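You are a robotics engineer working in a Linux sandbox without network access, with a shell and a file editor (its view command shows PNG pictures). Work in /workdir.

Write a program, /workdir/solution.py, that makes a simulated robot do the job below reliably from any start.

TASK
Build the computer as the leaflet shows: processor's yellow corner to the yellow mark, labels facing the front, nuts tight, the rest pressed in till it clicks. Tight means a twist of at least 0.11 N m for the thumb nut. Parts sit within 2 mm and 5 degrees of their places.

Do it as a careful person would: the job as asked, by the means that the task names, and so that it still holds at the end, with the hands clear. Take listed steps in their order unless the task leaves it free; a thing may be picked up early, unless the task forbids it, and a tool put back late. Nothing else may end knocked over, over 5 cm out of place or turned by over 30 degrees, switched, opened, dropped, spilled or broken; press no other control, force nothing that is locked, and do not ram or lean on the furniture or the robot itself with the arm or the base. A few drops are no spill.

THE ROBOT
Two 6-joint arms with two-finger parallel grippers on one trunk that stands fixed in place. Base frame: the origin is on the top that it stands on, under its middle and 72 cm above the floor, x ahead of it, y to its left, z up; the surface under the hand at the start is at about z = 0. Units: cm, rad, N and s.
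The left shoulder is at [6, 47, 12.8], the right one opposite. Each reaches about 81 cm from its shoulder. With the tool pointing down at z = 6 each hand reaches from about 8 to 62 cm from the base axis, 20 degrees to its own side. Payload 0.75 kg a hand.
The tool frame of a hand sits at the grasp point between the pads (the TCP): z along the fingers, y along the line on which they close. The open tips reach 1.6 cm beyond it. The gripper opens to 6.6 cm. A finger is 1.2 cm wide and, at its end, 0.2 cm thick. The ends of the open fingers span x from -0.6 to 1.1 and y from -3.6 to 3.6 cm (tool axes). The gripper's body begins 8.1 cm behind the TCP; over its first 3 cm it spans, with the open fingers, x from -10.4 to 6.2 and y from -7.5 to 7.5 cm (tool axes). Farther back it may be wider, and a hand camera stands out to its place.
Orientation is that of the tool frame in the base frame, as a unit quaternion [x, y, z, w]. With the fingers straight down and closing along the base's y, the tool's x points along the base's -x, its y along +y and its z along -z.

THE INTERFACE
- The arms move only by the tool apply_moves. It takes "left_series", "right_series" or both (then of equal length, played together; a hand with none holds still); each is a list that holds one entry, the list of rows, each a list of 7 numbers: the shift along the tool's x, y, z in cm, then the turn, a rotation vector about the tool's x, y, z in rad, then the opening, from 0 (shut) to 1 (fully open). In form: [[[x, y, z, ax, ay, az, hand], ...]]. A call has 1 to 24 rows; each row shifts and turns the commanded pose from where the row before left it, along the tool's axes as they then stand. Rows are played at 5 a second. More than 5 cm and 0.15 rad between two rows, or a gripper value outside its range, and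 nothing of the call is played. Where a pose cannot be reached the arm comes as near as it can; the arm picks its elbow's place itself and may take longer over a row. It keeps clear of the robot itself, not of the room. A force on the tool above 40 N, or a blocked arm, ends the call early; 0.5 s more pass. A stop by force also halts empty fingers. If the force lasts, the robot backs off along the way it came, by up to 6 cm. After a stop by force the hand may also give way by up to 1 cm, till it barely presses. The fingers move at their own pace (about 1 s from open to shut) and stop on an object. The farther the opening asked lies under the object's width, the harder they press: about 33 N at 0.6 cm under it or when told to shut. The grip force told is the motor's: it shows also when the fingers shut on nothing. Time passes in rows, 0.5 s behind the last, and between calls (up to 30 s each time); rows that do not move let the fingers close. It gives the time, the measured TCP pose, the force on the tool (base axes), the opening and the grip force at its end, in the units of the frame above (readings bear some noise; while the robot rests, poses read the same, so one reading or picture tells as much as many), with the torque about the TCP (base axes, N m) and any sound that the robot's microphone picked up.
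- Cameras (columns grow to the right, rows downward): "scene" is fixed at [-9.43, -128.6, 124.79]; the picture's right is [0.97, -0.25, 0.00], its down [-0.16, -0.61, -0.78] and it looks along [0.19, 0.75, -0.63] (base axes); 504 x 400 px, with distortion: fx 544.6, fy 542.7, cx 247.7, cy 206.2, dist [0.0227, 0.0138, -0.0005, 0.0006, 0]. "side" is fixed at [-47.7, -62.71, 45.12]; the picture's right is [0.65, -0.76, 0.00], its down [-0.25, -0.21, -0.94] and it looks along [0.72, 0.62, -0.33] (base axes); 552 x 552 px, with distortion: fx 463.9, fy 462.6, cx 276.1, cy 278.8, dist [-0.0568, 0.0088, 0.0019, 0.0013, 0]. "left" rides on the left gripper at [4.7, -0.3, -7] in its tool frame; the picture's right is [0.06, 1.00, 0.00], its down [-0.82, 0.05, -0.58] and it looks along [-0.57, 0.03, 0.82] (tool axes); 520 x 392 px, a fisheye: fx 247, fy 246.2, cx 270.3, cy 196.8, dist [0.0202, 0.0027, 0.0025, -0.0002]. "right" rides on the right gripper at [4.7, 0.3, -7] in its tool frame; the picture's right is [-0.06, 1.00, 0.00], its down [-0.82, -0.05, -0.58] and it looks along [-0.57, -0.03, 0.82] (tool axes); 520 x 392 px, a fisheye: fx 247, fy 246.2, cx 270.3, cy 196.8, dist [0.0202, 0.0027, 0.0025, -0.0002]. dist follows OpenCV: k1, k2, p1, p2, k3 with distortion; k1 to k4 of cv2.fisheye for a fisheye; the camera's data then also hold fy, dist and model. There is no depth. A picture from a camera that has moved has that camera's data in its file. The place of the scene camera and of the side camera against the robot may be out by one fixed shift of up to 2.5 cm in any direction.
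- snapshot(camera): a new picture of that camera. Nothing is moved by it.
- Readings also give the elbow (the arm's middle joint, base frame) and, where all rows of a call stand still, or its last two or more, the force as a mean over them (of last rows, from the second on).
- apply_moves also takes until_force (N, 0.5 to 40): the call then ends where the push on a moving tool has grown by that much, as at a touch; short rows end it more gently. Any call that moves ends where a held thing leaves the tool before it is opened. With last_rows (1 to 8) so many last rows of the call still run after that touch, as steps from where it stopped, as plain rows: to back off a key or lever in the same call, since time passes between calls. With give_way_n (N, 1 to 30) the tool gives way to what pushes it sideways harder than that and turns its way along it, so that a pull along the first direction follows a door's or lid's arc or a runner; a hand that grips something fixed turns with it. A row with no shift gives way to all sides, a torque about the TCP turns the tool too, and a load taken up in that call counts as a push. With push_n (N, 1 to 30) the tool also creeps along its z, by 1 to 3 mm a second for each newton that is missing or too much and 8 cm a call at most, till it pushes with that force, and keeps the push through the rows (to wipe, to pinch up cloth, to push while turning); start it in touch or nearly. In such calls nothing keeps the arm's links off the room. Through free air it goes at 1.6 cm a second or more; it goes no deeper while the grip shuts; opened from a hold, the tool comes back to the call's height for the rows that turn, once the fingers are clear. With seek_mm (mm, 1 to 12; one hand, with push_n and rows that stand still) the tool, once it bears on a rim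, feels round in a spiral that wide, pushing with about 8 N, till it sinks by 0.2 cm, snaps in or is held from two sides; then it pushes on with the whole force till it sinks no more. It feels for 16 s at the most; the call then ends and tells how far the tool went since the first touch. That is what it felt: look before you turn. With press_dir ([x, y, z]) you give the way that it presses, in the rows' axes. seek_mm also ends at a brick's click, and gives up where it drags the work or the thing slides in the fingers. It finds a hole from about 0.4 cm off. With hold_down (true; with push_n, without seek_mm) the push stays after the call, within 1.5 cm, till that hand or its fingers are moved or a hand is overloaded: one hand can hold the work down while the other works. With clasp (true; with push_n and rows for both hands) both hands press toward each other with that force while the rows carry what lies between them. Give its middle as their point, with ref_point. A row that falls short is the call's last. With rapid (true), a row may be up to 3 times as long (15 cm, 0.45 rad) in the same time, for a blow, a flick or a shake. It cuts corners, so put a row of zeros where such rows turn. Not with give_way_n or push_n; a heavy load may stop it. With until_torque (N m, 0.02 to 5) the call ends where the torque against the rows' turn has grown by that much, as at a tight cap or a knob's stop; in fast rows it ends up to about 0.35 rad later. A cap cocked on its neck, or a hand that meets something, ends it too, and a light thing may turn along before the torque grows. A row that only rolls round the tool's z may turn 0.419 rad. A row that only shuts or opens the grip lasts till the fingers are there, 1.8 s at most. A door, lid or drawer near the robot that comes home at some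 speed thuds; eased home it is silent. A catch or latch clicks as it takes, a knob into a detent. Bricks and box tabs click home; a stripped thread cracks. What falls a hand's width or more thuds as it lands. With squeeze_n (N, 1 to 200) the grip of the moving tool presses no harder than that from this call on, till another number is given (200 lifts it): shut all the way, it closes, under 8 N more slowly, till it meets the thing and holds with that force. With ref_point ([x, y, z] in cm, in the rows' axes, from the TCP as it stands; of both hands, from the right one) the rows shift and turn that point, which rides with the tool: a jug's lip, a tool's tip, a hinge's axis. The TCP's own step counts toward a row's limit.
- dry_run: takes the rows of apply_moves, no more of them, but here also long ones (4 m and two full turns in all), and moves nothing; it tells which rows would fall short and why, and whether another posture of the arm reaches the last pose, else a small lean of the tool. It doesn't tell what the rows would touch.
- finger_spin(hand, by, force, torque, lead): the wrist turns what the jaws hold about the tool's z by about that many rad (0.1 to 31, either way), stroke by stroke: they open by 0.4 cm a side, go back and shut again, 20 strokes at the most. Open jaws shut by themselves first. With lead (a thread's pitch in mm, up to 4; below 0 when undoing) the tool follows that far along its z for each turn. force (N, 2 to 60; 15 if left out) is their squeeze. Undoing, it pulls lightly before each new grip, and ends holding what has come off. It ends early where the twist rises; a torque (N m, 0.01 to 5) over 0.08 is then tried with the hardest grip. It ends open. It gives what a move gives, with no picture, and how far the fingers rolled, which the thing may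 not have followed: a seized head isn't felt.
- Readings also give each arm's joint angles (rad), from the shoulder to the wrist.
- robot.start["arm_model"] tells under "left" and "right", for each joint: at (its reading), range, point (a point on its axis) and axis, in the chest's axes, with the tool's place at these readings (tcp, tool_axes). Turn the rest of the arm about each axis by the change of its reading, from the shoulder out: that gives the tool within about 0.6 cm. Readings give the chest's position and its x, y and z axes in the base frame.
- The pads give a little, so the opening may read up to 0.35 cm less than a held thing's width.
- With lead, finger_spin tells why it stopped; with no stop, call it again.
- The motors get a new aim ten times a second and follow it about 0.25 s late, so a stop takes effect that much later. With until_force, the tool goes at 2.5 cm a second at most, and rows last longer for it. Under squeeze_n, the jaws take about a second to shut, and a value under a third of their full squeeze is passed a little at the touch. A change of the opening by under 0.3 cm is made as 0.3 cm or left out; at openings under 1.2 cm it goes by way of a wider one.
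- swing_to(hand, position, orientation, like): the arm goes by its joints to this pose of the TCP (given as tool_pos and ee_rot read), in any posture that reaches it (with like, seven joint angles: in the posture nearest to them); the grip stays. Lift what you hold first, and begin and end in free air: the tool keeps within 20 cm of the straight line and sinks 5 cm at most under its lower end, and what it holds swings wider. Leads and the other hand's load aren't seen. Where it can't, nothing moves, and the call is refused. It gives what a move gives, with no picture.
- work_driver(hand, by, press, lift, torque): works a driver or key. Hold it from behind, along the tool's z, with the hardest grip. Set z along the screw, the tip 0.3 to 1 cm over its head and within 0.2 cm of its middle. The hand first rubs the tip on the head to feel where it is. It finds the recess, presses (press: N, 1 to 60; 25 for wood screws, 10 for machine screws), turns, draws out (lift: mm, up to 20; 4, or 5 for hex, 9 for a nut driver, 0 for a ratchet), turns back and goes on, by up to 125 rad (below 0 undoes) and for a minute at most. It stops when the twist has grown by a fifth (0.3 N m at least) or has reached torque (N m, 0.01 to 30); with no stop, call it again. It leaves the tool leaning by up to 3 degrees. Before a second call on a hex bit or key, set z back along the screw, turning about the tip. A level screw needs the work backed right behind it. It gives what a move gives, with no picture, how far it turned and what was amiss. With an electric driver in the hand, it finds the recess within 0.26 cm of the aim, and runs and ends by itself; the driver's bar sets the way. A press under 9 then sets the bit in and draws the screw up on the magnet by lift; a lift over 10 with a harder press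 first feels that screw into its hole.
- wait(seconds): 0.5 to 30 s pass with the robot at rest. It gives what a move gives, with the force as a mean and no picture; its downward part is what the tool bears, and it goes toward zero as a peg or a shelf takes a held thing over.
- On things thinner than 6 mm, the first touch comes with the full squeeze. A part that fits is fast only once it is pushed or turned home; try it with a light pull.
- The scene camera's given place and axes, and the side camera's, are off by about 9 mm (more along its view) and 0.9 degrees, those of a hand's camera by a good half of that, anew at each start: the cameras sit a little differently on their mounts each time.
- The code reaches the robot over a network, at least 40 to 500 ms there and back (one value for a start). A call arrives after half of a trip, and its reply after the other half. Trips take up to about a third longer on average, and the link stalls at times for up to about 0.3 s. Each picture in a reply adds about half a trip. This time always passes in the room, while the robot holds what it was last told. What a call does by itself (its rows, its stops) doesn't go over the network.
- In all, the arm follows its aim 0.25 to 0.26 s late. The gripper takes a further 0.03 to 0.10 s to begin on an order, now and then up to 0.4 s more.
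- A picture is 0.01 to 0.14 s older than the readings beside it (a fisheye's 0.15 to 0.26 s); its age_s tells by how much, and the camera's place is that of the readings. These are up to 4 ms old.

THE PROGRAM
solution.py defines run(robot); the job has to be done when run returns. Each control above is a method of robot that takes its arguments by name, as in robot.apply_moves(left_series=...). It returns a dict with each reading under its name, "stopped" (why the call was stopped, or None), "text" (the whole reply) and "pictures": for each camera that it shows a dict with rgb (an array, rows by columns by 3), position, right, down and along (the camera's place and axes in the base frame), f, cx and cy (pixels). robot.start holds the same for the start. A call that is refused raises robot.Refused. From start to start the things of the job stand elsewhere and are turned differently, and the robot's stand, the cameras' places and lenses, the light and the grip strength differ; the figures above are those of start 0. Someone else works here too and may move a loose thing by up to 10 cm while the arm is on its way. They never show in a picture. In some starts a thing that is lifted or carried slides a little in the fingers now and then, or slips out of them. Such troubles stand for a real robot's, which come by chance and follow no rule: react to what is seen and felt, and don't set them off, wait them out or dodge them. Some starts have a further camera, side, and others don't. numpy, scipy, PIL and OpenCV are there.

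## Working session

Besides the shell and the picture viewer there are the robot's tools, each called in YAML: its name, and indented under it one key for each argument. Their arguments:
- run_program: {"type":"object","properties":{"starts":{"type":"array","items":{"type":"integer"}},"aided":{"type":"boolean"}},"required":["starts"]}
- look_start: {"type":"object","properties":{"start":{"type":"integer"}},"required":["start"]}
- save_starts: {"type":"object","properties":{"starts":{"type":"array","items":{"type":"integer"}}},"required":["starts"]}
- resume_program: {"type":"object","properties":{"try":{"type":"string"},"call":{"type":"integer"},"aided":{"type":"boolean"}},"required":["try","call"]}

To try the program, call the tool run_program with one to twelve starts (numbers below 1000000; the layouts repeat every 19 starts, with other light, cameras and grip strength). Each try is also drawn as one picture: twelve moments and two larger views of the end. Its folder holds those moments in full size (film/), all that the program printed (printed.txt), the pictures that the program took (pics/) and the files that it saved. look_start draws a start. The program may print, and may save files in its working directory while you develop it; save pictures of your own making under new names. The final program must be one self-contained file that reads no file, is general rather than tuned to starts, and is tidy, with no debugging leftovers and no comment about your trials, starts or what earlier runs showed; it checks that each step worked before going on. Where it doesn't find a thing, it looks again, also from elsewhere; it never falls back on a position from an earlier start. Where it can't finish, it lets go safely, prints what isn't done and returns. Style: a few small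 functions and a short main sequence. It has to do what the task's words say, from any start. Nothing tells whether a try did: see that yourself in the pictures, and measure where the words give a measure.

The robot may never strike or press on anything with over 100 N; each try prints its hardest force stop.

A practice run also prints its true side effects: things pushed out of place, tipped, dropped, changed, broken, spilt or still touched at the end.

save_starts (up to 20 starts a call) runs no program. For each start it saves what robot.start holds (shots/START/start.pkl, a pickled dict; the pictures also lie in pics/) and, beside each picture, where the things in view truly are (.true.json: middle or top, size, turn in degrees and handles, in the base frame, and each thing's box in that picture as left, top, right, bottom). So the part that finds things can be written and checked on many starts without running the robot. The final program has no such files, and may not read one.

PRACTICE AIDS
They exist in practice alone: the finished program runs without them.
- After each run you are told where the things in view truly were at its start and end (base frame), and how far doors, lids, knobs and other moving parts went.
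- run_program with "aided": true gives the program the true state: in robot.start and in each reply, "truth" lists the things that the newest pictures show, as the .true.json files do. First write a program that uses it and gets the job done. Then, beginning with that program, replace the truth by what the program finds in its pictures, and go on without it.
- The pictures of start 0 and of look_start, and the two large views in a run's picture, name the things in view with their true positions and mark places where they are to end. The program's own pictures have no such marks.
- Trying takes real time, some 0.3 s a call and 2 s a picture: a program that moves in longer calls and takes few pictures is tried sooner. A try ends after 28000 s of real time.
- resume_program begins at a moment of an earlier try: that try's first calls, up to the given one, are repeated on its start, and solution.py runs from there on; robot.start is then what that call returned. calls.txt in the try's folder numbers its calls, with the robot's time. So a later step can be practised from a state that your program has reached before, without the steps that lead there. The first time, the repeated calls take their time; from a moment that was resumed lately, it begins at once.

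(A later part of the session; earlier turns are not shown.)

```bash
cd /workdir; cat src/cell.py src/space.py src/parts.py
```

```text
from parts import *


# ---------------------------------------------------------------- the work cell: what is known, and moving and looking in it

class Cell:
    def __init__(self, robot):
        self.robot, self.arms = robot, [Arm(robot, side) for side in ("left", "right")]
        self.fingers = {arm: [Finger(arm.side, sign) for sign in (1, -1)] for arm in self.arms}
        self.stand, self.desk, self.leaflet, self.board, self.tray, self.rack, self.haze = self.bodies = [
            Body(name, shape) for name, shape in dict(stand=STAND, desk=DESK, leaflet=LEAFLET, board=BOARD, tray=TRAY, rack=RACK, haze=HAZE).items()]
        self.stand.put(np.eye(4), 1)
        self.mapped, self.steps = (None, None), leaflet_steps(self.tray, self.rack)
        self.parts = [part for step in self.steps for part in step]
        self.bodies += self.parts

    def other(self, arm):
        return self.arms[arm is self.arms[0]]

    def lying(self, but=()):
        return [(body.shape, body.at) for body in self.bodies if body.base is not None and not body.holder and body not in but]

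    def ground(self, but=()):
        placed = self.lying(but)
        key = np.round([at for _, at in placed], 2).tobytes()
        if key != self.mapped[0]:
            self.mapped = key, Ground(placed)
        return self.mapped[1]

    def figure(self, arm, q=None):
        """An arm and its load as (shape, pose) pairs."""
        q = arm.joints if q is None else q
        tool = arm.fk(q)
        return limbs(arm, q, arm.width, tool) + ([(arm.load.shape, tool @ arm.load.at)] if arm.load else [])

    def room(self, *arguments, **options):
        return self.rooms(*arguments, **options).min(0)

    def rooms(self, arm, q, ground, width=None, others=None, drop=0.0, loaded=True):
        """For each row of joints, how far the arm and its load stay from the room, and how far from the other arm."""
        tools, joints, axes = arm.frames(q)
        forearm = joints[:, 2:3] + np.linspace(0, 1, 9)[:, None] * (joints[:, 3:4] - joints[:, 2:3])
        points, pads = [hand_points(tools, arm.width if width is None else width), forearm], [HAND_PADS, np.full(9, 1.5)]
        if arm.load and loaded:
            points.append(carry(tools @ arm.load.at, arm.load.shape.hull_points))
            pads.append(np.zeros(points[-1].shape[1]))
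        points, pads = np.concatenate(points, 1), np.concatenate(pads)
        out = (ground.room(points - np.reshape(drop, (-1, 1, 1)) * Z) - pads).min(1)
        corner = joints[:, 2] + 0.2 * np.cross(joints[:, 2] - joints[:, 1], axes[:, 1])
        around = np.concatenate([forearm, corner[:, None]], 1)[:, None] + 2.5 * np.r_[np.eye(3), -Z[None]][:, None]
        out = np.minimum(out, ground.room(around).min((1, 2)) - 1.3)
        others = self.figure(self.other(arm)) if others is None else others
        beside = np.minimum((outside(others, points) - pads).min(1), outside(others, forearm).min(1) - 5) if others else out + 9
        return np.array([out, beside])

    def route(self, arm, goal):
        """A free way of the joints to the goal, by way of raised poses where needed; None if there is none."""
        if not np.all(np.isfinite(goal)):
            return None
        ground, ends = self.ground(), np.array([arm.joints, goal])
        tools, tight = arm.fk(ends), np.maximum(self.rooms(arm, ends, ground), [(-9, -0.8), (-9, 0)])
        stops = [[q] for q in ends]
        for tool, vias in zip(tools, stops):
            back = unit((arm.shoulder - tool[:3, 3]) * (1, 1, 0))
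            tries = arm.ik(np.array([shift(*(up * Z + inward * back - out * tool[:3, 2])) @ tool for up, inward, out in (
                (5, 0, 0), (0, 0, 5), (10, 0, 0), (8, 4, 0), (16, 0, 0), (14, 8, 0), (5, 0, 10), (22, 10, 0), (10, 18, 0))]))
            vias += list(tries[arm.reaches(tries) & (tries[:, 2] > 0.5)])

        @functools.cache
        def free(a, b):
            path = arm.swept(np.array(a), np.array(b), 1.5)
            spots = arm.fk(path)[:, :3, 3]
            gone = np.linalg.norm(spots[:, None] - tools[:, :3, 3], axis=-1) + 6 * np.abs(path[:, None] - ends).max(-1)
            needed = np.minimum((tight[:, None] + 0.05 * gone).min(-1) - 0.2, 1.0)
            return np.all(self.rooms(arm, path, ground, drop=np.minimum(0.25 * gone.min(1), 2.5)) > needed)

        ways = [[ends[0], a, b, goal] for a in stops[0] for b in stops[1]] + [[ends[0], a, arm.ik(park(arm)), b, goal] for a in stops[0] for b in stops[1]]
        for way in sorted(ways, key=lambda way: np.abs(np.diff(way, axis=0) * (3, 3, 3, 1, 1, 1)).max(1).sum()):
            legs = [(a, b) for a, b in itertools.pairwise(way) if np.any(a != b)]
            if all(free(tuple(a), tuple(b)) for a, b in legs):
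                return np.concatenate([part for a, b in legs for part in (arm.swept(a, b), [b])] or [[goal]])
        return None

    def go(self, arm, goal):
        path = self.route(arm, goal)
        if path is None and not self.other(arm).load:
            self.clear_away(self.other(arm))
            path = self.route(arm, goal)
        if path is None:
            raise Trouble(f"no free way for the {arm.side} arm")
        arm.trim = np.eye(4)
        if not arm.follow(path):
            raise Trouble(f"the {arm.side} arm was stopped: {arm.reply['stopped']}")

    def clear_away(self, arm):
        path = self.route(arm, arm.ik(park(arm)))
        if path is not None and apart(arm.tool, park(arm))[0] > 2:
            arm.follow(path)

    def widen(self, arm):
        """Opens the fingers as far as there is room."""
        widths = np.linspace(FULL_WIDTH, arm.width, 5)
        rooms = self.room(arm, np.tile(arm.joints, (5, 1)), self.ground(), widths)
        width = widths[np.argmax(rooms > min(rooms[-1] - 0.01, 0.3))]
        if width > arm.width + 0.4:
            arm.grip(width)

    def free_hand(self, arm):
        """Readies a hand for looking: open, and with the other arm out of the way."""
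        self.clear_away(self.other(arm))
        self.widen(arm)

    def shoot(self, *arms):
        reply = self.robot.wait(seconds=0.5)
        for arm in self.arms:
            arm.take(reply)
        stances = {arm.side: Stance(arm) for arm in self.arms}
        return [Shot(arm.side, stances).expose(self.robot.snapshot(camera=arm.side)["pictures"][arm.side]) for arm in arms]

    def viewpoints(self, arm, targets, near, far, others, count=70, lowest=22):
        """Joints of random free poses whose camera looks at one of the targets."""
        n = 2500
        look = np.einsum("nij,njk->nik", rot(1, RANDOM.uniform(-0.75, -0.1, n)), rot(0, RANDOM.uniform(-0.2, 0.2, n)))[..., 2]
        turned = rot(2, RANDOM.uniform(-np.pi, np.pi, n)) @ rot(1, RANDOM.uniform(-1.1, 0.9, n)) @ rot(0, RANDOM.normal(0, 0.3, n)) @ DOWN[:3, :3]
        reach = (turned @ (arm.mount[:3, 3] + look * RANDOM.uniform(near, far, (n, 1)))[..., None])[..., 0]
        q = arm.ik(pose(turned, targets[RANDOM.integers(len(targets), size=n)] - reach))
        q = q[arm.reaches(q) & (q[:, 2] > 0.6) & (np.abs(q[:, 3]) < 1.9) & ((turned @ look[..., None])[:, 2, 0] < -np.sin(np.radians(lowest)))][:4 * count]
        return q[self.room(arm, q, self.ground(), FULL_WIDTH, others, 1.5) > 1.0][:count] if len(q) else q

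    def in_sight(self, arm, q, points, placed):
        """Which of the points the camera would see with the arm at q."""
        camera = arm.fk(q) @ arm.mount
        sight = points - camera[:3, 3]
        far = np.linalg.norm(sight, axis=1)
        free = trace(placed + hand_shapes(arm.fk(q), FULL_WIDTH), camera[:3, 3], sight / far[:, None])[0] > far - 0.3
        return free & arm.lens.inside(arm.lens.project(sight @ camera[:3, :3]), 15), sight

    def reachable(self, arm, choices, merits):
        """The best of some rows of joints to which there is a free way."""
        for number in np.argsort(merits)[::-1][:8]:
            if np.isfinite(merits[number]) and self.route(arm, choices[number]) is not None:
                return choices[number]
        raise Trouble(f"no place for the {arm.side} hand to go")

    def look_from(self, arm, q):
        self.go(arm, q)
        self.widen(arm)
        return self.shoot(arm)[0]


def park(arm):
    side = np.sign(arm.root[1])
    return shift(27, 40 * side, 24) @ turn(2, -50 * side) @ DOWN


HAZE = Shape(box("unknown", -5, 75, -60, 60, 0, 13), Solid("unknown", [(x, y, z) for x, z in ((42, 0), (58, 28), (75, 28), (75, 0)) for y in (-32, 42)]))
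from search import *


# ---------------------------------------------------------------- free space

class Ground:
    """The height of everything in the room, as it is and widened by several radii."""
    CELL, CORNER, SIZE, RADII = 0.15, np.array([-16.0, -76.0]), (660, 1010), (0, 0.15, 0.3, 0.6, 1.05, 1.8, 3.0)

    def __init__(self, placed):
        self.maps = [np.zeros(self.SIZE, np.float32)]
        for shape, at in placed:
            for solid in shape.solids:
                self.paint(carry(at, solid.points), solid.planes @ inv(at))
        for grow in np.round(np.diff(self.RADII) / self.CELL).astype(int):
            self.maps.append(cv2.dilate(self.maps[-1], cv2.getStructuringElement(cv2.MORPH_ELLIPSE, (2 * grow + 1,) * 2)))
        self.maps = np.stack(self.maps, -1)

    def paint(self, points, planes):
        cells = np.round((points[:, :2] - self.CORNER) / self.CELL).astype(np.int32)
        low, high = cells.min(0).clip(0), np.minimum(cells.max(0) + 1, self.SIZE)
        if np.all(high > low) and points[:, 2].max() > 0:
            mask = cv2.fillConvexPoly(np.zeros(high - low, np.uint8), cv2.convexHull((cells - low)[:, ::-1].astype(np.int32)), 1)
            x, y = np.ogrid[low[0]:high[0], low[1]:high[1]]
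            top = np.full(mask.shape, points[:, 2].max())
            for a, b, c, d in planes[planes[:, 2] > 0.4]:
                top = np.minimum(top, -(a * (x * self.CELL + self.CORNER[0]) + b * (y * self.CELL + self.CORNER[1]) + d) / c)
            self.maps[0][x, y] = np.maximum(self.maps[0][x, y], top * mask)

    def heights(self, points):
        cells = np.round((points[..., :2] - self.CORNER) / self.CELL).astype(int).clip(0, np.array(self.SIZE) - 1)
        return self.maps[cells[..., 0], cells[..., 1]]

    def height(self, points):
        return self.heights(points)[..., 0]

    def room(self, points):
        """About how far points are from things, with height counting threefold; below 0 inside."""
        above = (points[..., 2:].astype(np.float32) - self.heights(points)) * 3
        side = np.hypot(np.float32((0,) + self.RADII[:-1]), above.clip(0)).min(-1).clip(None, self.RADII[-1])
        return np.where(above[..., 0] < 0, above[..., 0] / 3, side)


FINGER_POINTS = np.r_[Shape(FINGERS[1].solids[0]).frame_points(0.6), Shape(*FINGERS[1].solids[1:]).frame_points(2.4)]
HAND_POINTS = np.r_[FINGER_POINTS, FINGER_POINTS * (1, -1, 1), HAND.frame_points(3.2)]
HAND_SIDES = np.outer(np.r_[np.repeat((0.5, -0.5), len(FINGER_POINTS)), np.zeros(len(HAND_POINTS) - 2 * len(FINGER_POINTS))], Y)
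HAND_PADS = np.clip(0.13 * (0.6 - HAND_POINTS[:, 2]), 0, 1.3)
TIP = np.array([0.34, 0, 1.6])


def hand_points(tools, width):
    return (HAND_POINTS + np.multiply.outer(width, HAND_SIDES)) @ np.swapaxes(tools[..., :3, :3], -1, -2) + tools[..., None, :3, 3]


def outside(placed, points):
    """How far points are outside all of some (shape, pose) pairs, at least."""
    return np.min([shape.depth(carry(inv(at), points).astype(np.float32)).min(-1) for shape, at in placed], 0)
from space import *


# ---------------------------------------------------------------- the parts and the ways to hold them

ROUND = pose(rot(2, np.radians(np.arange(0, 360, 15))))
SQUARE, TWOFOLD, KEYED = ROUND[::6], ROUND[::12], ROUND[:1]
SWIVELS = np.concatenate([pose(rot(1, np.radians(np.arange(0, 360, 10)))) @ flip for flip in TWOFOLD])


class Kind:
    """A sort of part.

    alike: the turns under which it is the same. entry: how far above its seat it meets its socket.
    presser: the point and the spread (along x or y) of two fingertips that press it home.
    grips: the point between the pads, the closing axis, the width, how far the tips pass that point, and a cost.
    push: how hard (N) it is pushed while held. funnel: how far aside it may meet its socket.
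    lands: the tips must come down on its rim. play: how far aside, up and turned it may lie if it does not click.
    """

    def __init__(self, name, shape, alike, entry, presser, *grips, push=32, funnel=0.14, lands=False, play=None):
        self.name, self.shape, self.alike, self.entry, self.presser, self.grips = name, shape, alike, entry, presser, grips
        self.push, self.funnel, self.lands, self.play, size = push, funnel, lands, play, shape.high - shape.low
        self.stands = size[:2].min() > 0.4 * size[2]

    def grasps(self):
        """Tool poses in the part's frame, with their widths and costs."""
        out, points = [], np.r_[self.shape.frame_points(0.5), self.shape.skin[0]]
        for spot, axis, width, depth, cost in self.grips:
            tools = pose(np.roll(np.eye(3), axis - 1, 0), spot) @ SWIVELS @ shift(*(depth * Z - TIP))
            free = outside(hand_shapes(np.eye(4), width + 0.2), carry(inv(tools), points)).min(1) > 0
            free &= (tools[:, 2, 2] < -0.93) | (self.shape.high[2] > 0.5)
            out += [(tool, width, cost) for tool in tools[free]]
        return [np.array(column) for column in zip(*out)]


KINDS = {kind.name: kind for kind in (
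    Kind("beeper", BEEPER, ROUND, 0.45, ((0, 0, 1.2), 0, 0), ((0, 0, 0.85), 0, 1.2, 0.3, 0), ((0, 0, 0.8), 0, 1.2, 0.1, 1), push=12, funnel=0.25),
    Kind("coin cell", COIN, ROUND, 0.3, ((0, 0, 0.31), 0, 0.8), ((0, 0, 0.15), 0, 2.0, 0.2, 0), push=-1, funnel=0.08),
    Kind("processor", PROCESSOR, KEYED, 0.2, None, *[((0, 0, 0.26), axis, 2.92, 0.04, 0) for axis in (0, 1)],
         push=4, funnel=0.2, lands=True, play=(0.16, 0.12, 3)),
    Kind("heat sink", SINK, TWOFOLD, 1.1, None, ((0, 0, 2.6), 0, 5.62, 0.7, 0), push=4, play=(0.22, 0.3, 4.5)),
    Kind("thumb nut", NUT, ROUND, 0.87, None, ((0, 0, 3.3), 0, 1.77, 0.5, 0), ((0, 0, 3.3), 0, 1.77, 0.2, 0.7), push=8),
    Kind("fan", FAN, SQUARE, 0.4, ((0, 0, 1.5), 0, 0.6), ((0, 0, 0.95), 0, 4.96, 0.4, 0), funnel=0.2),
    Kind("memory stick", MEMORY, KEYED, 1.4, ((0, 0, 3.42), 1, 5),
         *[((0, y, 2.9), 0, 0.57, 0.55, abs(y)) for y in (0, -4, 4)], *[((0, y, 1.7), 2, 3.42, 0.2, 3) for y in (-2, 2)]),
    Kind("network card", NETWORK, KEYED, 0.8, ((0.65, 0, 5.58), 0, 2.5),
         *[((x, 0, z), 1, 0.16, 0.8, cost) for x, z, cost in ((0.3, 4.7, 0), (-1, 4.7, 1.5), (-2.6, 4.7, 3), (-2.6, 3.2, 3), (-2.6, 1.7, 3))],
         *[((x, 0, 2.82), 2, 5.58, depth, cost) for x in (1.5, -0.2) for depth, cost in ((0.75, 2), (0.45, 3))],
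         *[((-2.3, 0, 3.18), 2, 4.86, depth, cost) for depth, cost in ((0.6, 2.5), (0.3, 3.5))],
         *[((3.5, 0.95, z), 0, 0.09, 0.5, 2) for z in (3.5, 5.4)]),
    Kind("graphics card", GRAPHICS, KEYED, 0.8, ((1.2, 0, 6.42), 0, 5),
         *[((x, 0.71, 5.2), 1, 1.58, 1.0, abs(x - 0.6)) for x in (0.6, -4.5)], ((-0.5, 0.8, 3.78), 2, 4.8, 0.3, 3)),
    Kind("drive", DRIVE, KEYED, 2.25, ((0, 0, 10), 1, 4), *[((0, y, z), 0, 0.7, 1.1, abs(y)) for y, z in ((0, 8.7), (-2.3, 5), (2.3, 5))]))}


class Part(Body):
    """A part, its seat on the board, and where a holder offers it."""

    def __init__(self, name, seat, mat=None, home=None):
        super().__init__(name, KINDS[name].shape)
        self.kind, self.seat, self.mat, self.home = KINDS[name], shift(*seat), mat, home
        self.grasp, self.proofs, self.tried = None, [], []
        self.attempts = self.presses = self.turned = 0

    @property
    def grasps(self):
        """The ways to hold it, with the one in use as it truly is."""
        tools, widths, costs = self.kind.grasps
        used = (np.arange(len(tools)) == self.grasp) & (self.holder is not None)
        return np.where(used[:, None, None], inv(self.at), tools), widths, costs

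    def dislikes(self):
        """A cost for each grasp that is like one by which the part was to be taken before."""
        tools = self.kind.grasps[0]
        return sum(1.5 * np.exp(-((tools - tools[number]) ** 2).sum((1, 2))) for number in self.tried)


def leaflet_steps(tray, rack):
    """The parts that each step of the leaflet builds in."""
    return [[Part("beeper", (-8.0, 9.73, PCB)), Part("coin cell", (-6.59, 12.74, PCB + 0.1), tray, shift(-7.6, 1.7, 1.3))],
            [Part("processor", (1.8, 0.7, PCB + 0.35), tray, shift(-7.5, 6.5, 1.3) @ turn(2, 80))],
            [Part("heat sink", (1.8, 0.7, PCB + 0.72))],
            [Part("thumb nut", (*STUDS[i], PCB + 1.33), tray, shift(-1.5, y, 0.6)) for i, y in ((0, -2), (3, 1.5), (1, 5), (2, 8.5))],
            [Part("fan", (1.8, 0.7, PCB + 3.74))],
            [Part("memory stick", (x, 1.11, PCB + 0.12), rack, shift(0, y, 0.6) @ turn(2, 90)) for x, y in ((-5.6, -7.25), (-7.8, -2.75))],
            [Part("network card", (5.78, 13.74, PCB + 0.33), rack, shift(0, 1.75, 0.6)),
             Part("graphics card", (2.0, 9.84, PCB + 0.33), rack, shift(0, 6.7, 0.6))],
            [Part("drive", (x, -11.0, PCB - 0.46), tray, shift(home, -6, 0.6)) for x, home in ((4, 7.1), (-4, 2.5))]]
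```

```bash
cd /workdir; cat src/plan.py src/arm.py
```

```text
from finder import *


# ---------------------------------------------------------------- choosing grasps

GAPS, GAP_COSTS = (0.8, 0.45, 0.2, -0.1), np.array([[0], [0.4], [1.5], [np.inf]])


def held_at(part):
    return part.holder.tool @ part.holder.trim @ part.at


def strain(arm, q):
    """A cost for postures near the arm's limits."""
    read = q - arm.offset.value
    margin = np.minimum(read - JOINT_LOW, JOINT_HIGH - read)
    cost = ((1 - margin / (0.3, 0.15, 0.7, 0.5, 0.2, 0.3)).clip(0) ** 2).sum(-1) * 3 + 0.15 * read[..., 3] ** 2
    return np.where(arm.reaches(q), cost, np.inf)


def access(cell, arm, tools, widths, ground, lift, touch=0.3):
    """For tool poses at which fingers close or open: a cost, and how far (a side) they can be open.

    The hand must be able to rise by lift; touch is how much too low the tips may be for what is under them.
    """
    q = arm.ik(tools)
    cost = np.max([strain(arm, q), strain(arm, arm.ik(shift(z=lift) @ tools)), strain(arm, arm.ik(tools @ shift(z=-min(lift, 3))))], 0)
    cost, gap = cost + np.where(tools[:, 2, 2] < 0.1, 6 * (1 + tools[:, 2, 2]), np.inf), np.zeros(len(tools))
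    tried = np.flatnonzero(np.isfinite(cost))
    if len(tried):
        rooms = [np.minimum(*(cell.room(arm, at, ground, np.minimum(widths[tried] + 2 * g, FULL_WIDTH), [], loaded=False)
                              for at in (q[tried], arm.ik(tools[tried] @ shift(z=-1.6))))) for g in GAPS]
        rooms = np.minimum.accumulate(rooms[::-1])[::-1]
        costs = np.where(rooms > -0.3 - touch / 2, 6 * (0.3 - rooms).clip(0) + 50 * (-rooms - touch).clip(0), np.inf) + GAP_COSTS
        cost[tried], gap[tried] = cost[tried] + costs.min(0), np.take(GAPS, costs.argmin(0))
    return cost, gap


class Options:
    """How well an arm can use each grasp of a part at a pose, and under which of its like turns."""

    def __init__(self, cell, arm, part, at, lift, touch):
        tools, widths, _ = part.grasps
        poses = at @ part.kind.alike
        cost, gap = (a.reshape(len(poses), -1) for a in access(
            cell, arm, (poses[:, None] @ tools).reshape(-1, 4, 4), np.tile(widths, len(poses)), cell.ground([part]), lift, touch))
        gap = np.minimum(gap, 0.2) if part.kind.lands else gap
        self.at, self.cost, self.gap = poses[cost.argmin(0)], cost.min(0), gap[cost.argmin(0), np.arange(len(tools))]


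def companions(part, one):
    """A cost for each grasp as the second hand's, while a hand holds by the given one."""
    tools, widths, costs = part.grasps
    clear = (outside(hand_shapes(tools[one], widths[one] + 1.2), hand_points(tools, widths + 1.2)) - 0.6 * HAND_PADS).min(1)
    back = (outside(hand_shapes(np.eye(4), widths.max()), carry(inv(tools) @ tools[one], HAND.frame_points(3.2))) - 0.8).min(1)
    return np.where((clear > 0.15) & (back > 0), 2 * (1.2 - clear).clip(0) + tools[:, :3, 2] @ tools[one, :3, 2] + 1, np.inf)


def meeting(cell, part, giver, held, taken):
    """A pose of the part in which two hands can hold it by the given grasps; None if there is none."""
    taker, n = cell.other(giver), 3000
    poses = pose(Rotation.random(n, random_state=RANDOM).as_matrix(), RANDOM.uniform((14, -8, 13), (34, 8, 24), (n, 3))) @ shift(*-part.shape.middle)
    joints = {arm: np.array([arm.ik(poses @ grasp @ shift(z=back)) for back in (0, -5)]) for arm, grasp in ((giver, held), (taker, taken))}
    cost = sum(strain(arm, q).max(0) for arm, q in joints.items()) + 0.1 * poses[:, 2, 3]
    tried = np.argsort(cost)[:np.isfinite(cost).sum()]
    for arm, ends in joints.items():
        for q in ends:
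            tried = tried[cell.room(arm, q[tried], cell.ground([part]), 4.0, [], 2.0, False) > 1] if len(tried) else tried
    return poses[tried[0]] if len(tried) else None


def chains(cell, part, first, last):
    """Sequences of (arm, grasp number) from the first costs to the last ones, with their costs."""
    costs = part.kind.grasps[2]
    mates = functools.cache(lambda one: companions(part, one))
    cheapest = lambda cost: [i for i in np.argsort(cost)[:8] if np.isfinite(cost[i])]
    for arm in cell.arms:
        total = first[arm] + last[arm] + 2 * costs
        yield from ((total[i], [(arm, i)]) for i in cheapest(total))
    if min(np.min(first[arm] + last[arm] + 2 * costs) for arm in cell.arms) < 10 or part.shape.high.max() < 3:
        return
    for arm in cell.arms:
        other = cell.other(arm)
        for i in cheapest(first[arm] + costs):
            total = first[arm][i] + costs[i] + mates(i) + last[other] + 2 * costs + 6
            yield from ((total[j], [(arm, i), (other, j)]) for j in cheapest(total)[:2])
            for k in cheapest(last[arm] + 2 * costs)[:3]:
                total = first[arm][i] + costs[i] + mates(i) + 0.3 * costs + mates(k) + last[arm][k] + 2 * costs[k] + 11
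                yield from ((total[j], [(arm, i), (other, j), (arm, k)]) for j in cheapest(total)[:1])


def bench(cell, part):
    """A free spot on the table between the arms, as a pose of the part standing there."""
    spots = np.mgrid[9:46:1.0, -26:27:1.0, 0:1].reshape(3, -1).T
    radii = np.arange(0, 11.0, 0.5)
    heights = cell.ground([part]).height(spots[:, None, None] + radii[:, None, None] * ROUND[:, :3, 0]).max(-1)
    low, tall = (0.5 * (~np.logical_or.accumulate(heights > limit, 1)).sum(1) for limit in (0.05, 7))
    far = np.max([np.linalg.norm(spots - arm.root * (1, 1, 0), axis=1) for arm in cell.arms], 0)
    return shift(*spots[np.argmax(np.minimum(low, part.shape.high.max() + 4.5) + tall - 0.25 * far)])


def on_bench(cell, part, turned):
    """The poses in which a part, turned as given, touches the bare table."""
    turned = pose(turned[..., :3, :3]).reshape(-1, 4, 4) @ shift(*-part.shape.middle)
    return bench(cell, part) @ pose(at=np.outer(-carry(turned, part.shape.corners)[..., 2].min(1), Z)) @ turned


def resting(cell, part):
    """A pose on the bare table to which the hand can take its part, as upright as may be."""
    arm, poses = part.holder, on_bench(cell, part, ROUND[:, None] @ np.r_[KEYED, DOWN @ SWIVELS[:36] @ part.at])
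    costs = access(cell, arm, poses @ inv(part.at), np.full(len(poses), arm.width), cell.ground([part]), 4)[0] + 8 * np.arccos(poses[:, 2, 2].clip(-1, 1))
    if not np.isfinite(costs.min()):
        raise Trouble(f"no place to put the {part.name} down")
    return poses[costs.argmin()]


class Plan:
    """The cheapest workable sequence of grasps that takes a part from one pose (None: from the hand) to another."""

    def __init__(self, cell, part, start, goal, rise):
        tools, self.cost, self.steepness = part.grasps[0], np.inf, 0
        picks = {arm: Options(cell, arm, part, start, 4, 0) for arm in cell.arms if start is not None}
        places = {arm: Options(cell, arm, part, goal, rise, 0.3) for arm in cell.arms}
        first = {arm: picks[arm].cost + part.dislikes() if picks else np.where((np.arange(len(tools)) == part.grasp) & (arm is part.holder), 0, np.inf) for arm in cell.arms}
        for cost, chain in sorted(chains(cell, part, first, {arm: places[arm].cost for arm in cell.arms}), key=lambda c: c[0])[:25]:
            if all(meeting(cell, part, giver, tools[i], tools[j]) is not None for (giver, i), (_, j) in itertools.pairwise(chain)):
                (taker, _), (placer, last) = chain[0], chain[-1]
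                self.cost, self.chain, self.pick, self.goal, self.gap = cost, chain, picks.get(taker), places[placer].at[last], places[placer].gap[last]
                self.steepness = -(self.goal @ tools[last])[2, 2]
                return


def next_leg(cell, part):
    """A plan that takes a part to its seat, or first to a free spot on the table where that makes it much easier.

    A beeper that has fallen over is let go there tipped so far that it comes to rest a quarter turn nearer to upright.
    """
    seat, start = cell.board.at @ part.seat, None if part.holder else part.at
    best = direct = Plan(cell, part, start, seat, part.kind.entry + 2)
    cost = direct.cost - 1.0 + 20 * (part.shape is NUT and direct.steepness < 0.9)
    if cost > 3 and part.kind.stands:
        stops = [(stop, stop) for stop in on_bench(cell, part, ROUND[:24 // len(part.kind.alike):6])]
        lean = np.degrees(np.arccos(np.clip((held_at(part) if part.holder else part.at)[2, 2], -1, 1))) - 60
        if part.shape is BEEPER and lean > 0:
            stops = [(tipped, stops[0][0]) for tipped in on_bench(cell, part, ROUND[::4] @ turn(1, lean))]
        for release, stop in stops:
            first = Plan(cell, part, start, release, 3)
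            total = first.cost + (Plan(cell, part, stop, seat, part.kind.entry + 2).cost if first.cost < cost else 0)
            if total < cost:
                best, cost = first, total
    if not np.isfinite(best.cost) and start is not None:
        ways = lambda stop: sum(np.isfinite(Options(cell, arm, part, stop, 4, 0).cost).sum() for arm in cell.arms)
        stops = sorted(on_bench(cell, part, ROUND[::4] @ start), key=ways, reverse=True)
        best = next((plan for stop in stops if np.isfinite((plan := Plan(cell, part, start, stop, 3)).cost)), best)
    if not np.isfinite(best.cost):
        raise Trouble(f"no way to hold the {part.name}")
    return best, best is direct
from geo import *


# ---------------------------------------------------------------- the arms

JOINT_LOW = np.array([-3.0, -1.75, 0.4, -2.9, 0.25, -2.95])
JOINT_HIGH = np.array([3.0, 1.18, 2.9, 2.9, 2.12, 2.95])
STIFFNESS = np.array([200.0, 280.0, 300.0, 30.0, 60.0, 20.0])   # N m / rad
FRICTION = np.array([4.0, 4.6, 6.3, 2.0, 3.0, 4.0]) * 1e-3      # rad by which an unloaded joint trails its aim
ELBOW_KINK, FULL_WIDTH = 0.196, 6.6


class Trouble(Exception):
    """A step did not work out."""


class Lens:
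    """A hand's fisheye camera."""

    def __init__(self, picture):
        self.focus, self.scale, self.centre = picture["f"], (picture["f"], picture["fy"]), (picture["cx"], picture["cy"])
        self.bend, self.size = [*picture["dist"][::-1], 1], np.array(picture["rgb"].shape[1::-1])

    def project(self, points):
        off = np.hypot(points[..., :1], points[..., 1:2]) + 1e-9
        angle = np.arctan2(off, points[..., 2:])
        return (points[..., :2] * (angle * np.polyval(self.bend, angle ** 2) / off) * self.scale + self.centre).astype(np.float32)

    def rays(self, pixels):
        flat = (pixels - self.centre) / self.scale
        off = angle = np.linalg.norm(flat, axis=-1, keepdims=True) + 1e-9
        for _ in range(5):
            angle = off / np.polyval(self.bend, angle ** 2)
        return np.concatenate([flat * np.sin(angle) / off, np.cos(angle)], -1)

    def inside(self, pixels, margin=3):
        lit = np.linalg.norm(pixels - self.centre, axis=-1) < 1.06 * self.focus - margin
        return lit & np.all((pixels > margin) & (pixels < self.size - 1 - margin), -1)


class Arm:
    """One arm. Its joints are the readings plus offsets that the hand's camera calibrates."""

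    def __init__(self, robot, side):
        self.robot, self.side = robot, side
        model = robot.start["arm_model"][side]
        points = np.array(model["point"] + [model["tcp"]]) + robot.start["chest position"]
        self.root = points[1]
        self.links = [np.linalg.norm(points[a] - points[b]) for a, b in ((1, 3), (3, 5), (5, 7))]
        self.offset, self.footing, self.mount_error = Guess(0.035), Guess(0.5, 0.5, 0.2, 1e-6, 1e-6, 1e-6), Guess(0.3, 0.012)
        self.lean, self.opening, self.gain = np.zeros(6), 1.0, np.ones(3, np.float32)
        self.clicked = self.lost = False
        self.take(robot.start)
        self.aim, self.bias, self.trim = self.read + self.sag(self.read), np.zeros(6), np.eye(4)
        camera = robot.start["pictures"][side]
        axes = Rotation.from_matrix(np.array([camera[k] for k in ("right", "down", "along")]).T).as_matrix()
        self.mount, self.lens, self.load = inv(self.tool) @ pose(axes, camera["position"]), Lens(camera), None

    def take(self, reply):
        self.reply = reply
        tool = pose(Rotation.from_quat(reply[self.side + "_ee_rot"]).as_matrix(), reply[self.side + "_tool_pos"])
        self.read = self.ik(shift(*self.footing.value[:3]) @ tool, 0.9999)
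        self.width = reply[self.side + "_grip_width"]

    @property
    def shoulder(self):
        return self.root + self.footing.value[:3]

    @property
    def joints(self):
        return self.read + self.offset.value

    @property
    def tool(self):
        return self.fk(self.joints)

    def frames(self, q):
        """Tool pose, a point on each joint's axis, and the axes."""
        base = rot(2, q[..., 0])
        upper = base @ rot(1, q[..., 1] - np.pi / 2 + ELBOW_KINK)
        fore = base @ rot(1, q[..., 1] + q[..., 2] - np.pi / 2)
        rolled = fore @ rot(0, q[..., 3])
        hand = rolled @ rot(1, q[..., 4]) @ rot(0, q[..., 5]) @ rot(1, np.pi / 2)
        elbow = self.shoulder + self.links[0] * upper[..., 0]
        wrist = elbow + self.links[1] * fore[..., 0]
        shoulder = np.broadcast_to(self.shoulder, elbow.shape)
        return (pose(hand, wrist + self.links[2] * hand[..., 2]),
                np.stack([shoulder, shoulder, elbow, wrist, wrist, wrist], -2),
                np.stack([base[..., 2], base[..., 1], base[..., 1], fore[..., 0], rolled[..., 1], hand[..., 2]], -2))

    def fk(self, q):
        return self.frames(q)[0]

    def jacobian(self, q, point=None):
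        tool, points, axes = self.frames(q)
        return np.r_[np.cross(axes, (tool[:3, 3] if point is None else point) - points).T, axes.T]

    def ik(self, tool, stretch=np.inf):
        """Joints for tool poses (nan where out of reach, unless the elbow's stretch is limited), with the elbow up and the wrist not flipped."""
        upper, fore, hand = self.links
        wrist = tool[..., :3, 3] - hand * tool[..., :3, 2] - self.shoulder
        reach, flat = np.linalg.norm(wrist, axis=-1), np.hypot(wrist[..., 0], wrist[..., 1])
        with np.errstate(invalid="ignore"):
            bend = np.arccos(np.minimum((reach ** 2 - upper ** 2 - fore ** 2) / (2 * upper * fore), stretch))
        rise = np.arctan2(wrist[..., 2], flat) + np.arctan2(fore * np.sin(bend), upper + fore * np.cos(bend))
        swing = np.arctan2(wrist[..., 1], wrist[..., 0])
        rest = np.swapaxes(rot(2, swing) @ rot(1, bend - rise), -1, -2) @ tool[..., :3, :3] @ rot(1, -np.pi / 2)
        return np.stack([swing, np.pi / 2 - ELBOW_KINK - rise, bend + ELBOW_KINK,
                         np.arctan2(rest[..., 1, 0], -rest[..., 2, 0]), np.arccos(np.clip(rest[..., 0, 0], -1, 1)),
                         np.arctan2(rest[..., 0, 1], rest[..., 0, 2])], -1)

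    def reaches(self, q):
        read = q - self.offset.value
        return np.all((read > JOINT_LOW) & (read < JOINT_HIGH), -1)

    def sag(self, q):
        points = self.frames(q)[1]
        out = np.linalg.norm((points[3] - points[[0, 2]])[:, :2], axis=1)
        return np.array([0, -4.0e-4 * out[0], -2.0e-4 * out[1], 0, 0, 0])

    def friction(self, q):
        return FRICTION - 0.45 * self.sag(q)

    def effort(self):
        """By how much (rad) the joints' aims lead them, gravity aside, as told by the force that is reckoned at the wrist."""
        return -self.jacobian(self.read, self.frames(self.read)[1][3])[:3].T @ self.reply[self.side + "_contact_force"] / 100 / STIFFNESS

    def scatter(self, q):
        """By how much (rad) the joints' aims vary from one command to the next; most where the arm is stretched."""
        return 0.07 * np.linalg.norm(np.linalg.pinv(self.jacobian(q))[:, :3], axis=1)

    def rows(self, aims):
        rows = []
        for a, b in itertools.pairwise(aims):
            for count in itertools.count(1):
                poses = self.fk(np.linspace(a, b, count + 1))
                steps = np.array([to_twist(m) for m in inv(poses[:-1]) @ poses[1:]])
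                if np.linalg.norm(steps[:, :3], axis=1).max() < 4.5 and np.linalg.norm(steps[:, 3:], axis=1).max() < 0.145:
                    break
            rows += [[float(v) for v in step] + [float(self.opening)] for step in steps]
        return rows

    def play(self, rows, **options):
        for i in range(0, len(rows), 24):
            self.take(self.robot.apply_moves(**{self.side + "_series": [rows[i:i + 24]]}, **options))
            self.clicked |= any(line.startswith("heard") and ("snap" in line or "click" in line) for line in self.reply["text"].splitlines())
            self.lost |= "left the tool" in (self.reply["stopped"] or "")
            if self.reply["stopped"] or "out of reach" in self.reply["text"]:
                'torque grew' in self.reply['text'] or note('    ##', [l[:230] for l in self.reply['text'].splitlines() if 'out of reach' in l or 'stopped' in l], self.tool[:3, 3], self.read)  # dbg
                self.aim, self.bias = self.read + self.sag(self.read) + self.effort(), np.zeros(6)
                return False
        return True

    def follow(self, path, push=None, **options):
        """Takes the joints along path, leading each by what gravity and friction hold back.

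        Where the tool may touch something, push is the force (N) that it is to exert.
        """
        if not np.all(np.isfinite(path)):
            raise Trouble(f"the {self.side} arm cannot reach that far")
        q, lean, aims = self.read, self.lean, [self.aim]
        extra = 0 if push is None else self.jacobian(path[-1])[:3].T @ push / 100 / STIFFNESS
        for goal in np.asarray(path) - self.offset.value:
            way = np.sign(goal - q)
            lean = lean + way * np.clip(0.9 - lean * way, 0, None) * np.clip(np.abs(goal - q) / 1.2e-3 - 0.25, 0, 1)
            q = goal
            aims.append(q + self.sag(q) + self.bias + lean * self.friction(q) + extra)
        self.aim = aims[-1]
        played = self.play(self.rows(aims + aims[-1:]), **options)
        lag = self.aim - self.read - self.sag(self.read) - self.bias - extra
        self.lean = np.clip(lag / self.friction(q), -1, 1)
        push is None and apart(self.tool, self.fk(path[-1]))[0] > 1.2 and note('    ## off', self.side, (self.tool - self.fk(path[-1]))[:3, 3], self.bias * 1000)  # dbg
        if played and push is None:
            self.bias = self.bias + (lag - self.lean * self.friction(q)) / (1 + (self.scatter(path[-1]) / 0.006) ** 2)
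        return played

    def relax(self):
        """Takes back any push, and stays."""
        self.lean = np.zeros(6)
        self.follow([self.joints], 0 * Z)

    def roll(self, angle, step=0.4, rest=0, **options):
        """Turns the last joint alone to an angle and rests for some rows; tells whether it got there."""
        count = int(abs(angle - self.aim[5]) / step) + 1
        row, self.aim = [0.0] * 5 + [float(angle - self.aim[5]) / count, float(self.opening)], np.r_[self.aim[:5], angle]
        return self.play([row] * count + [[0.0] * 6 + row[6:]] * rest, **options)

    def twist(self):
        """The torque (N m) that the tool exerts about its own axis."""
        return -np.dot(self.reply[self.side + "_wrist_torque"], self.tool[:3, 2])

    def grip(self, width, **options):
        """Moves the fingers, with the aim eased so that friction keeps the arm still meanwhile."""
        aims = [self.aim] + [self.aim - 0.8 * self.lean * self.friction(self.read)] * 3
        self.aim, self.lean, self.opening = aims[-1], 0.2 * self.lean, min(width / FULL_WIDTH, 1.0)
        self.play(self.rows(aims), **options)

    def straight(self, goal, step=2.5, start=None):
        """Joints along the straight way to a tool pose."""
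        start = self.tool if start is None else start
        far, angle = apart(start, goal)
        twist = to_twist(inv(start) @ goal)
        return self.ik(np.array([start @ from_twist(twist * part) for part in np.linspace(0, 1, int(max(far / step, angle / 8)) + 2)[1:]]))

    def line(self, goal, step=2.5, push=None):
        return self.follow(self.straight(goal, step), push)

    def swept(self, a, b, step=3.5):
        """Joints along an even turn of all joints."""
        coarse = self.fk(np.linspace(a, b, 6))[:, :3, 3]
        count = max(5 * np.linalg.norm(np.diff(coarse, axis=0), axis=1).max() / step, np.abs(b - a).max() / 0.12)
        return np.linspace(a, b, int(count) + 2)[1:]
```

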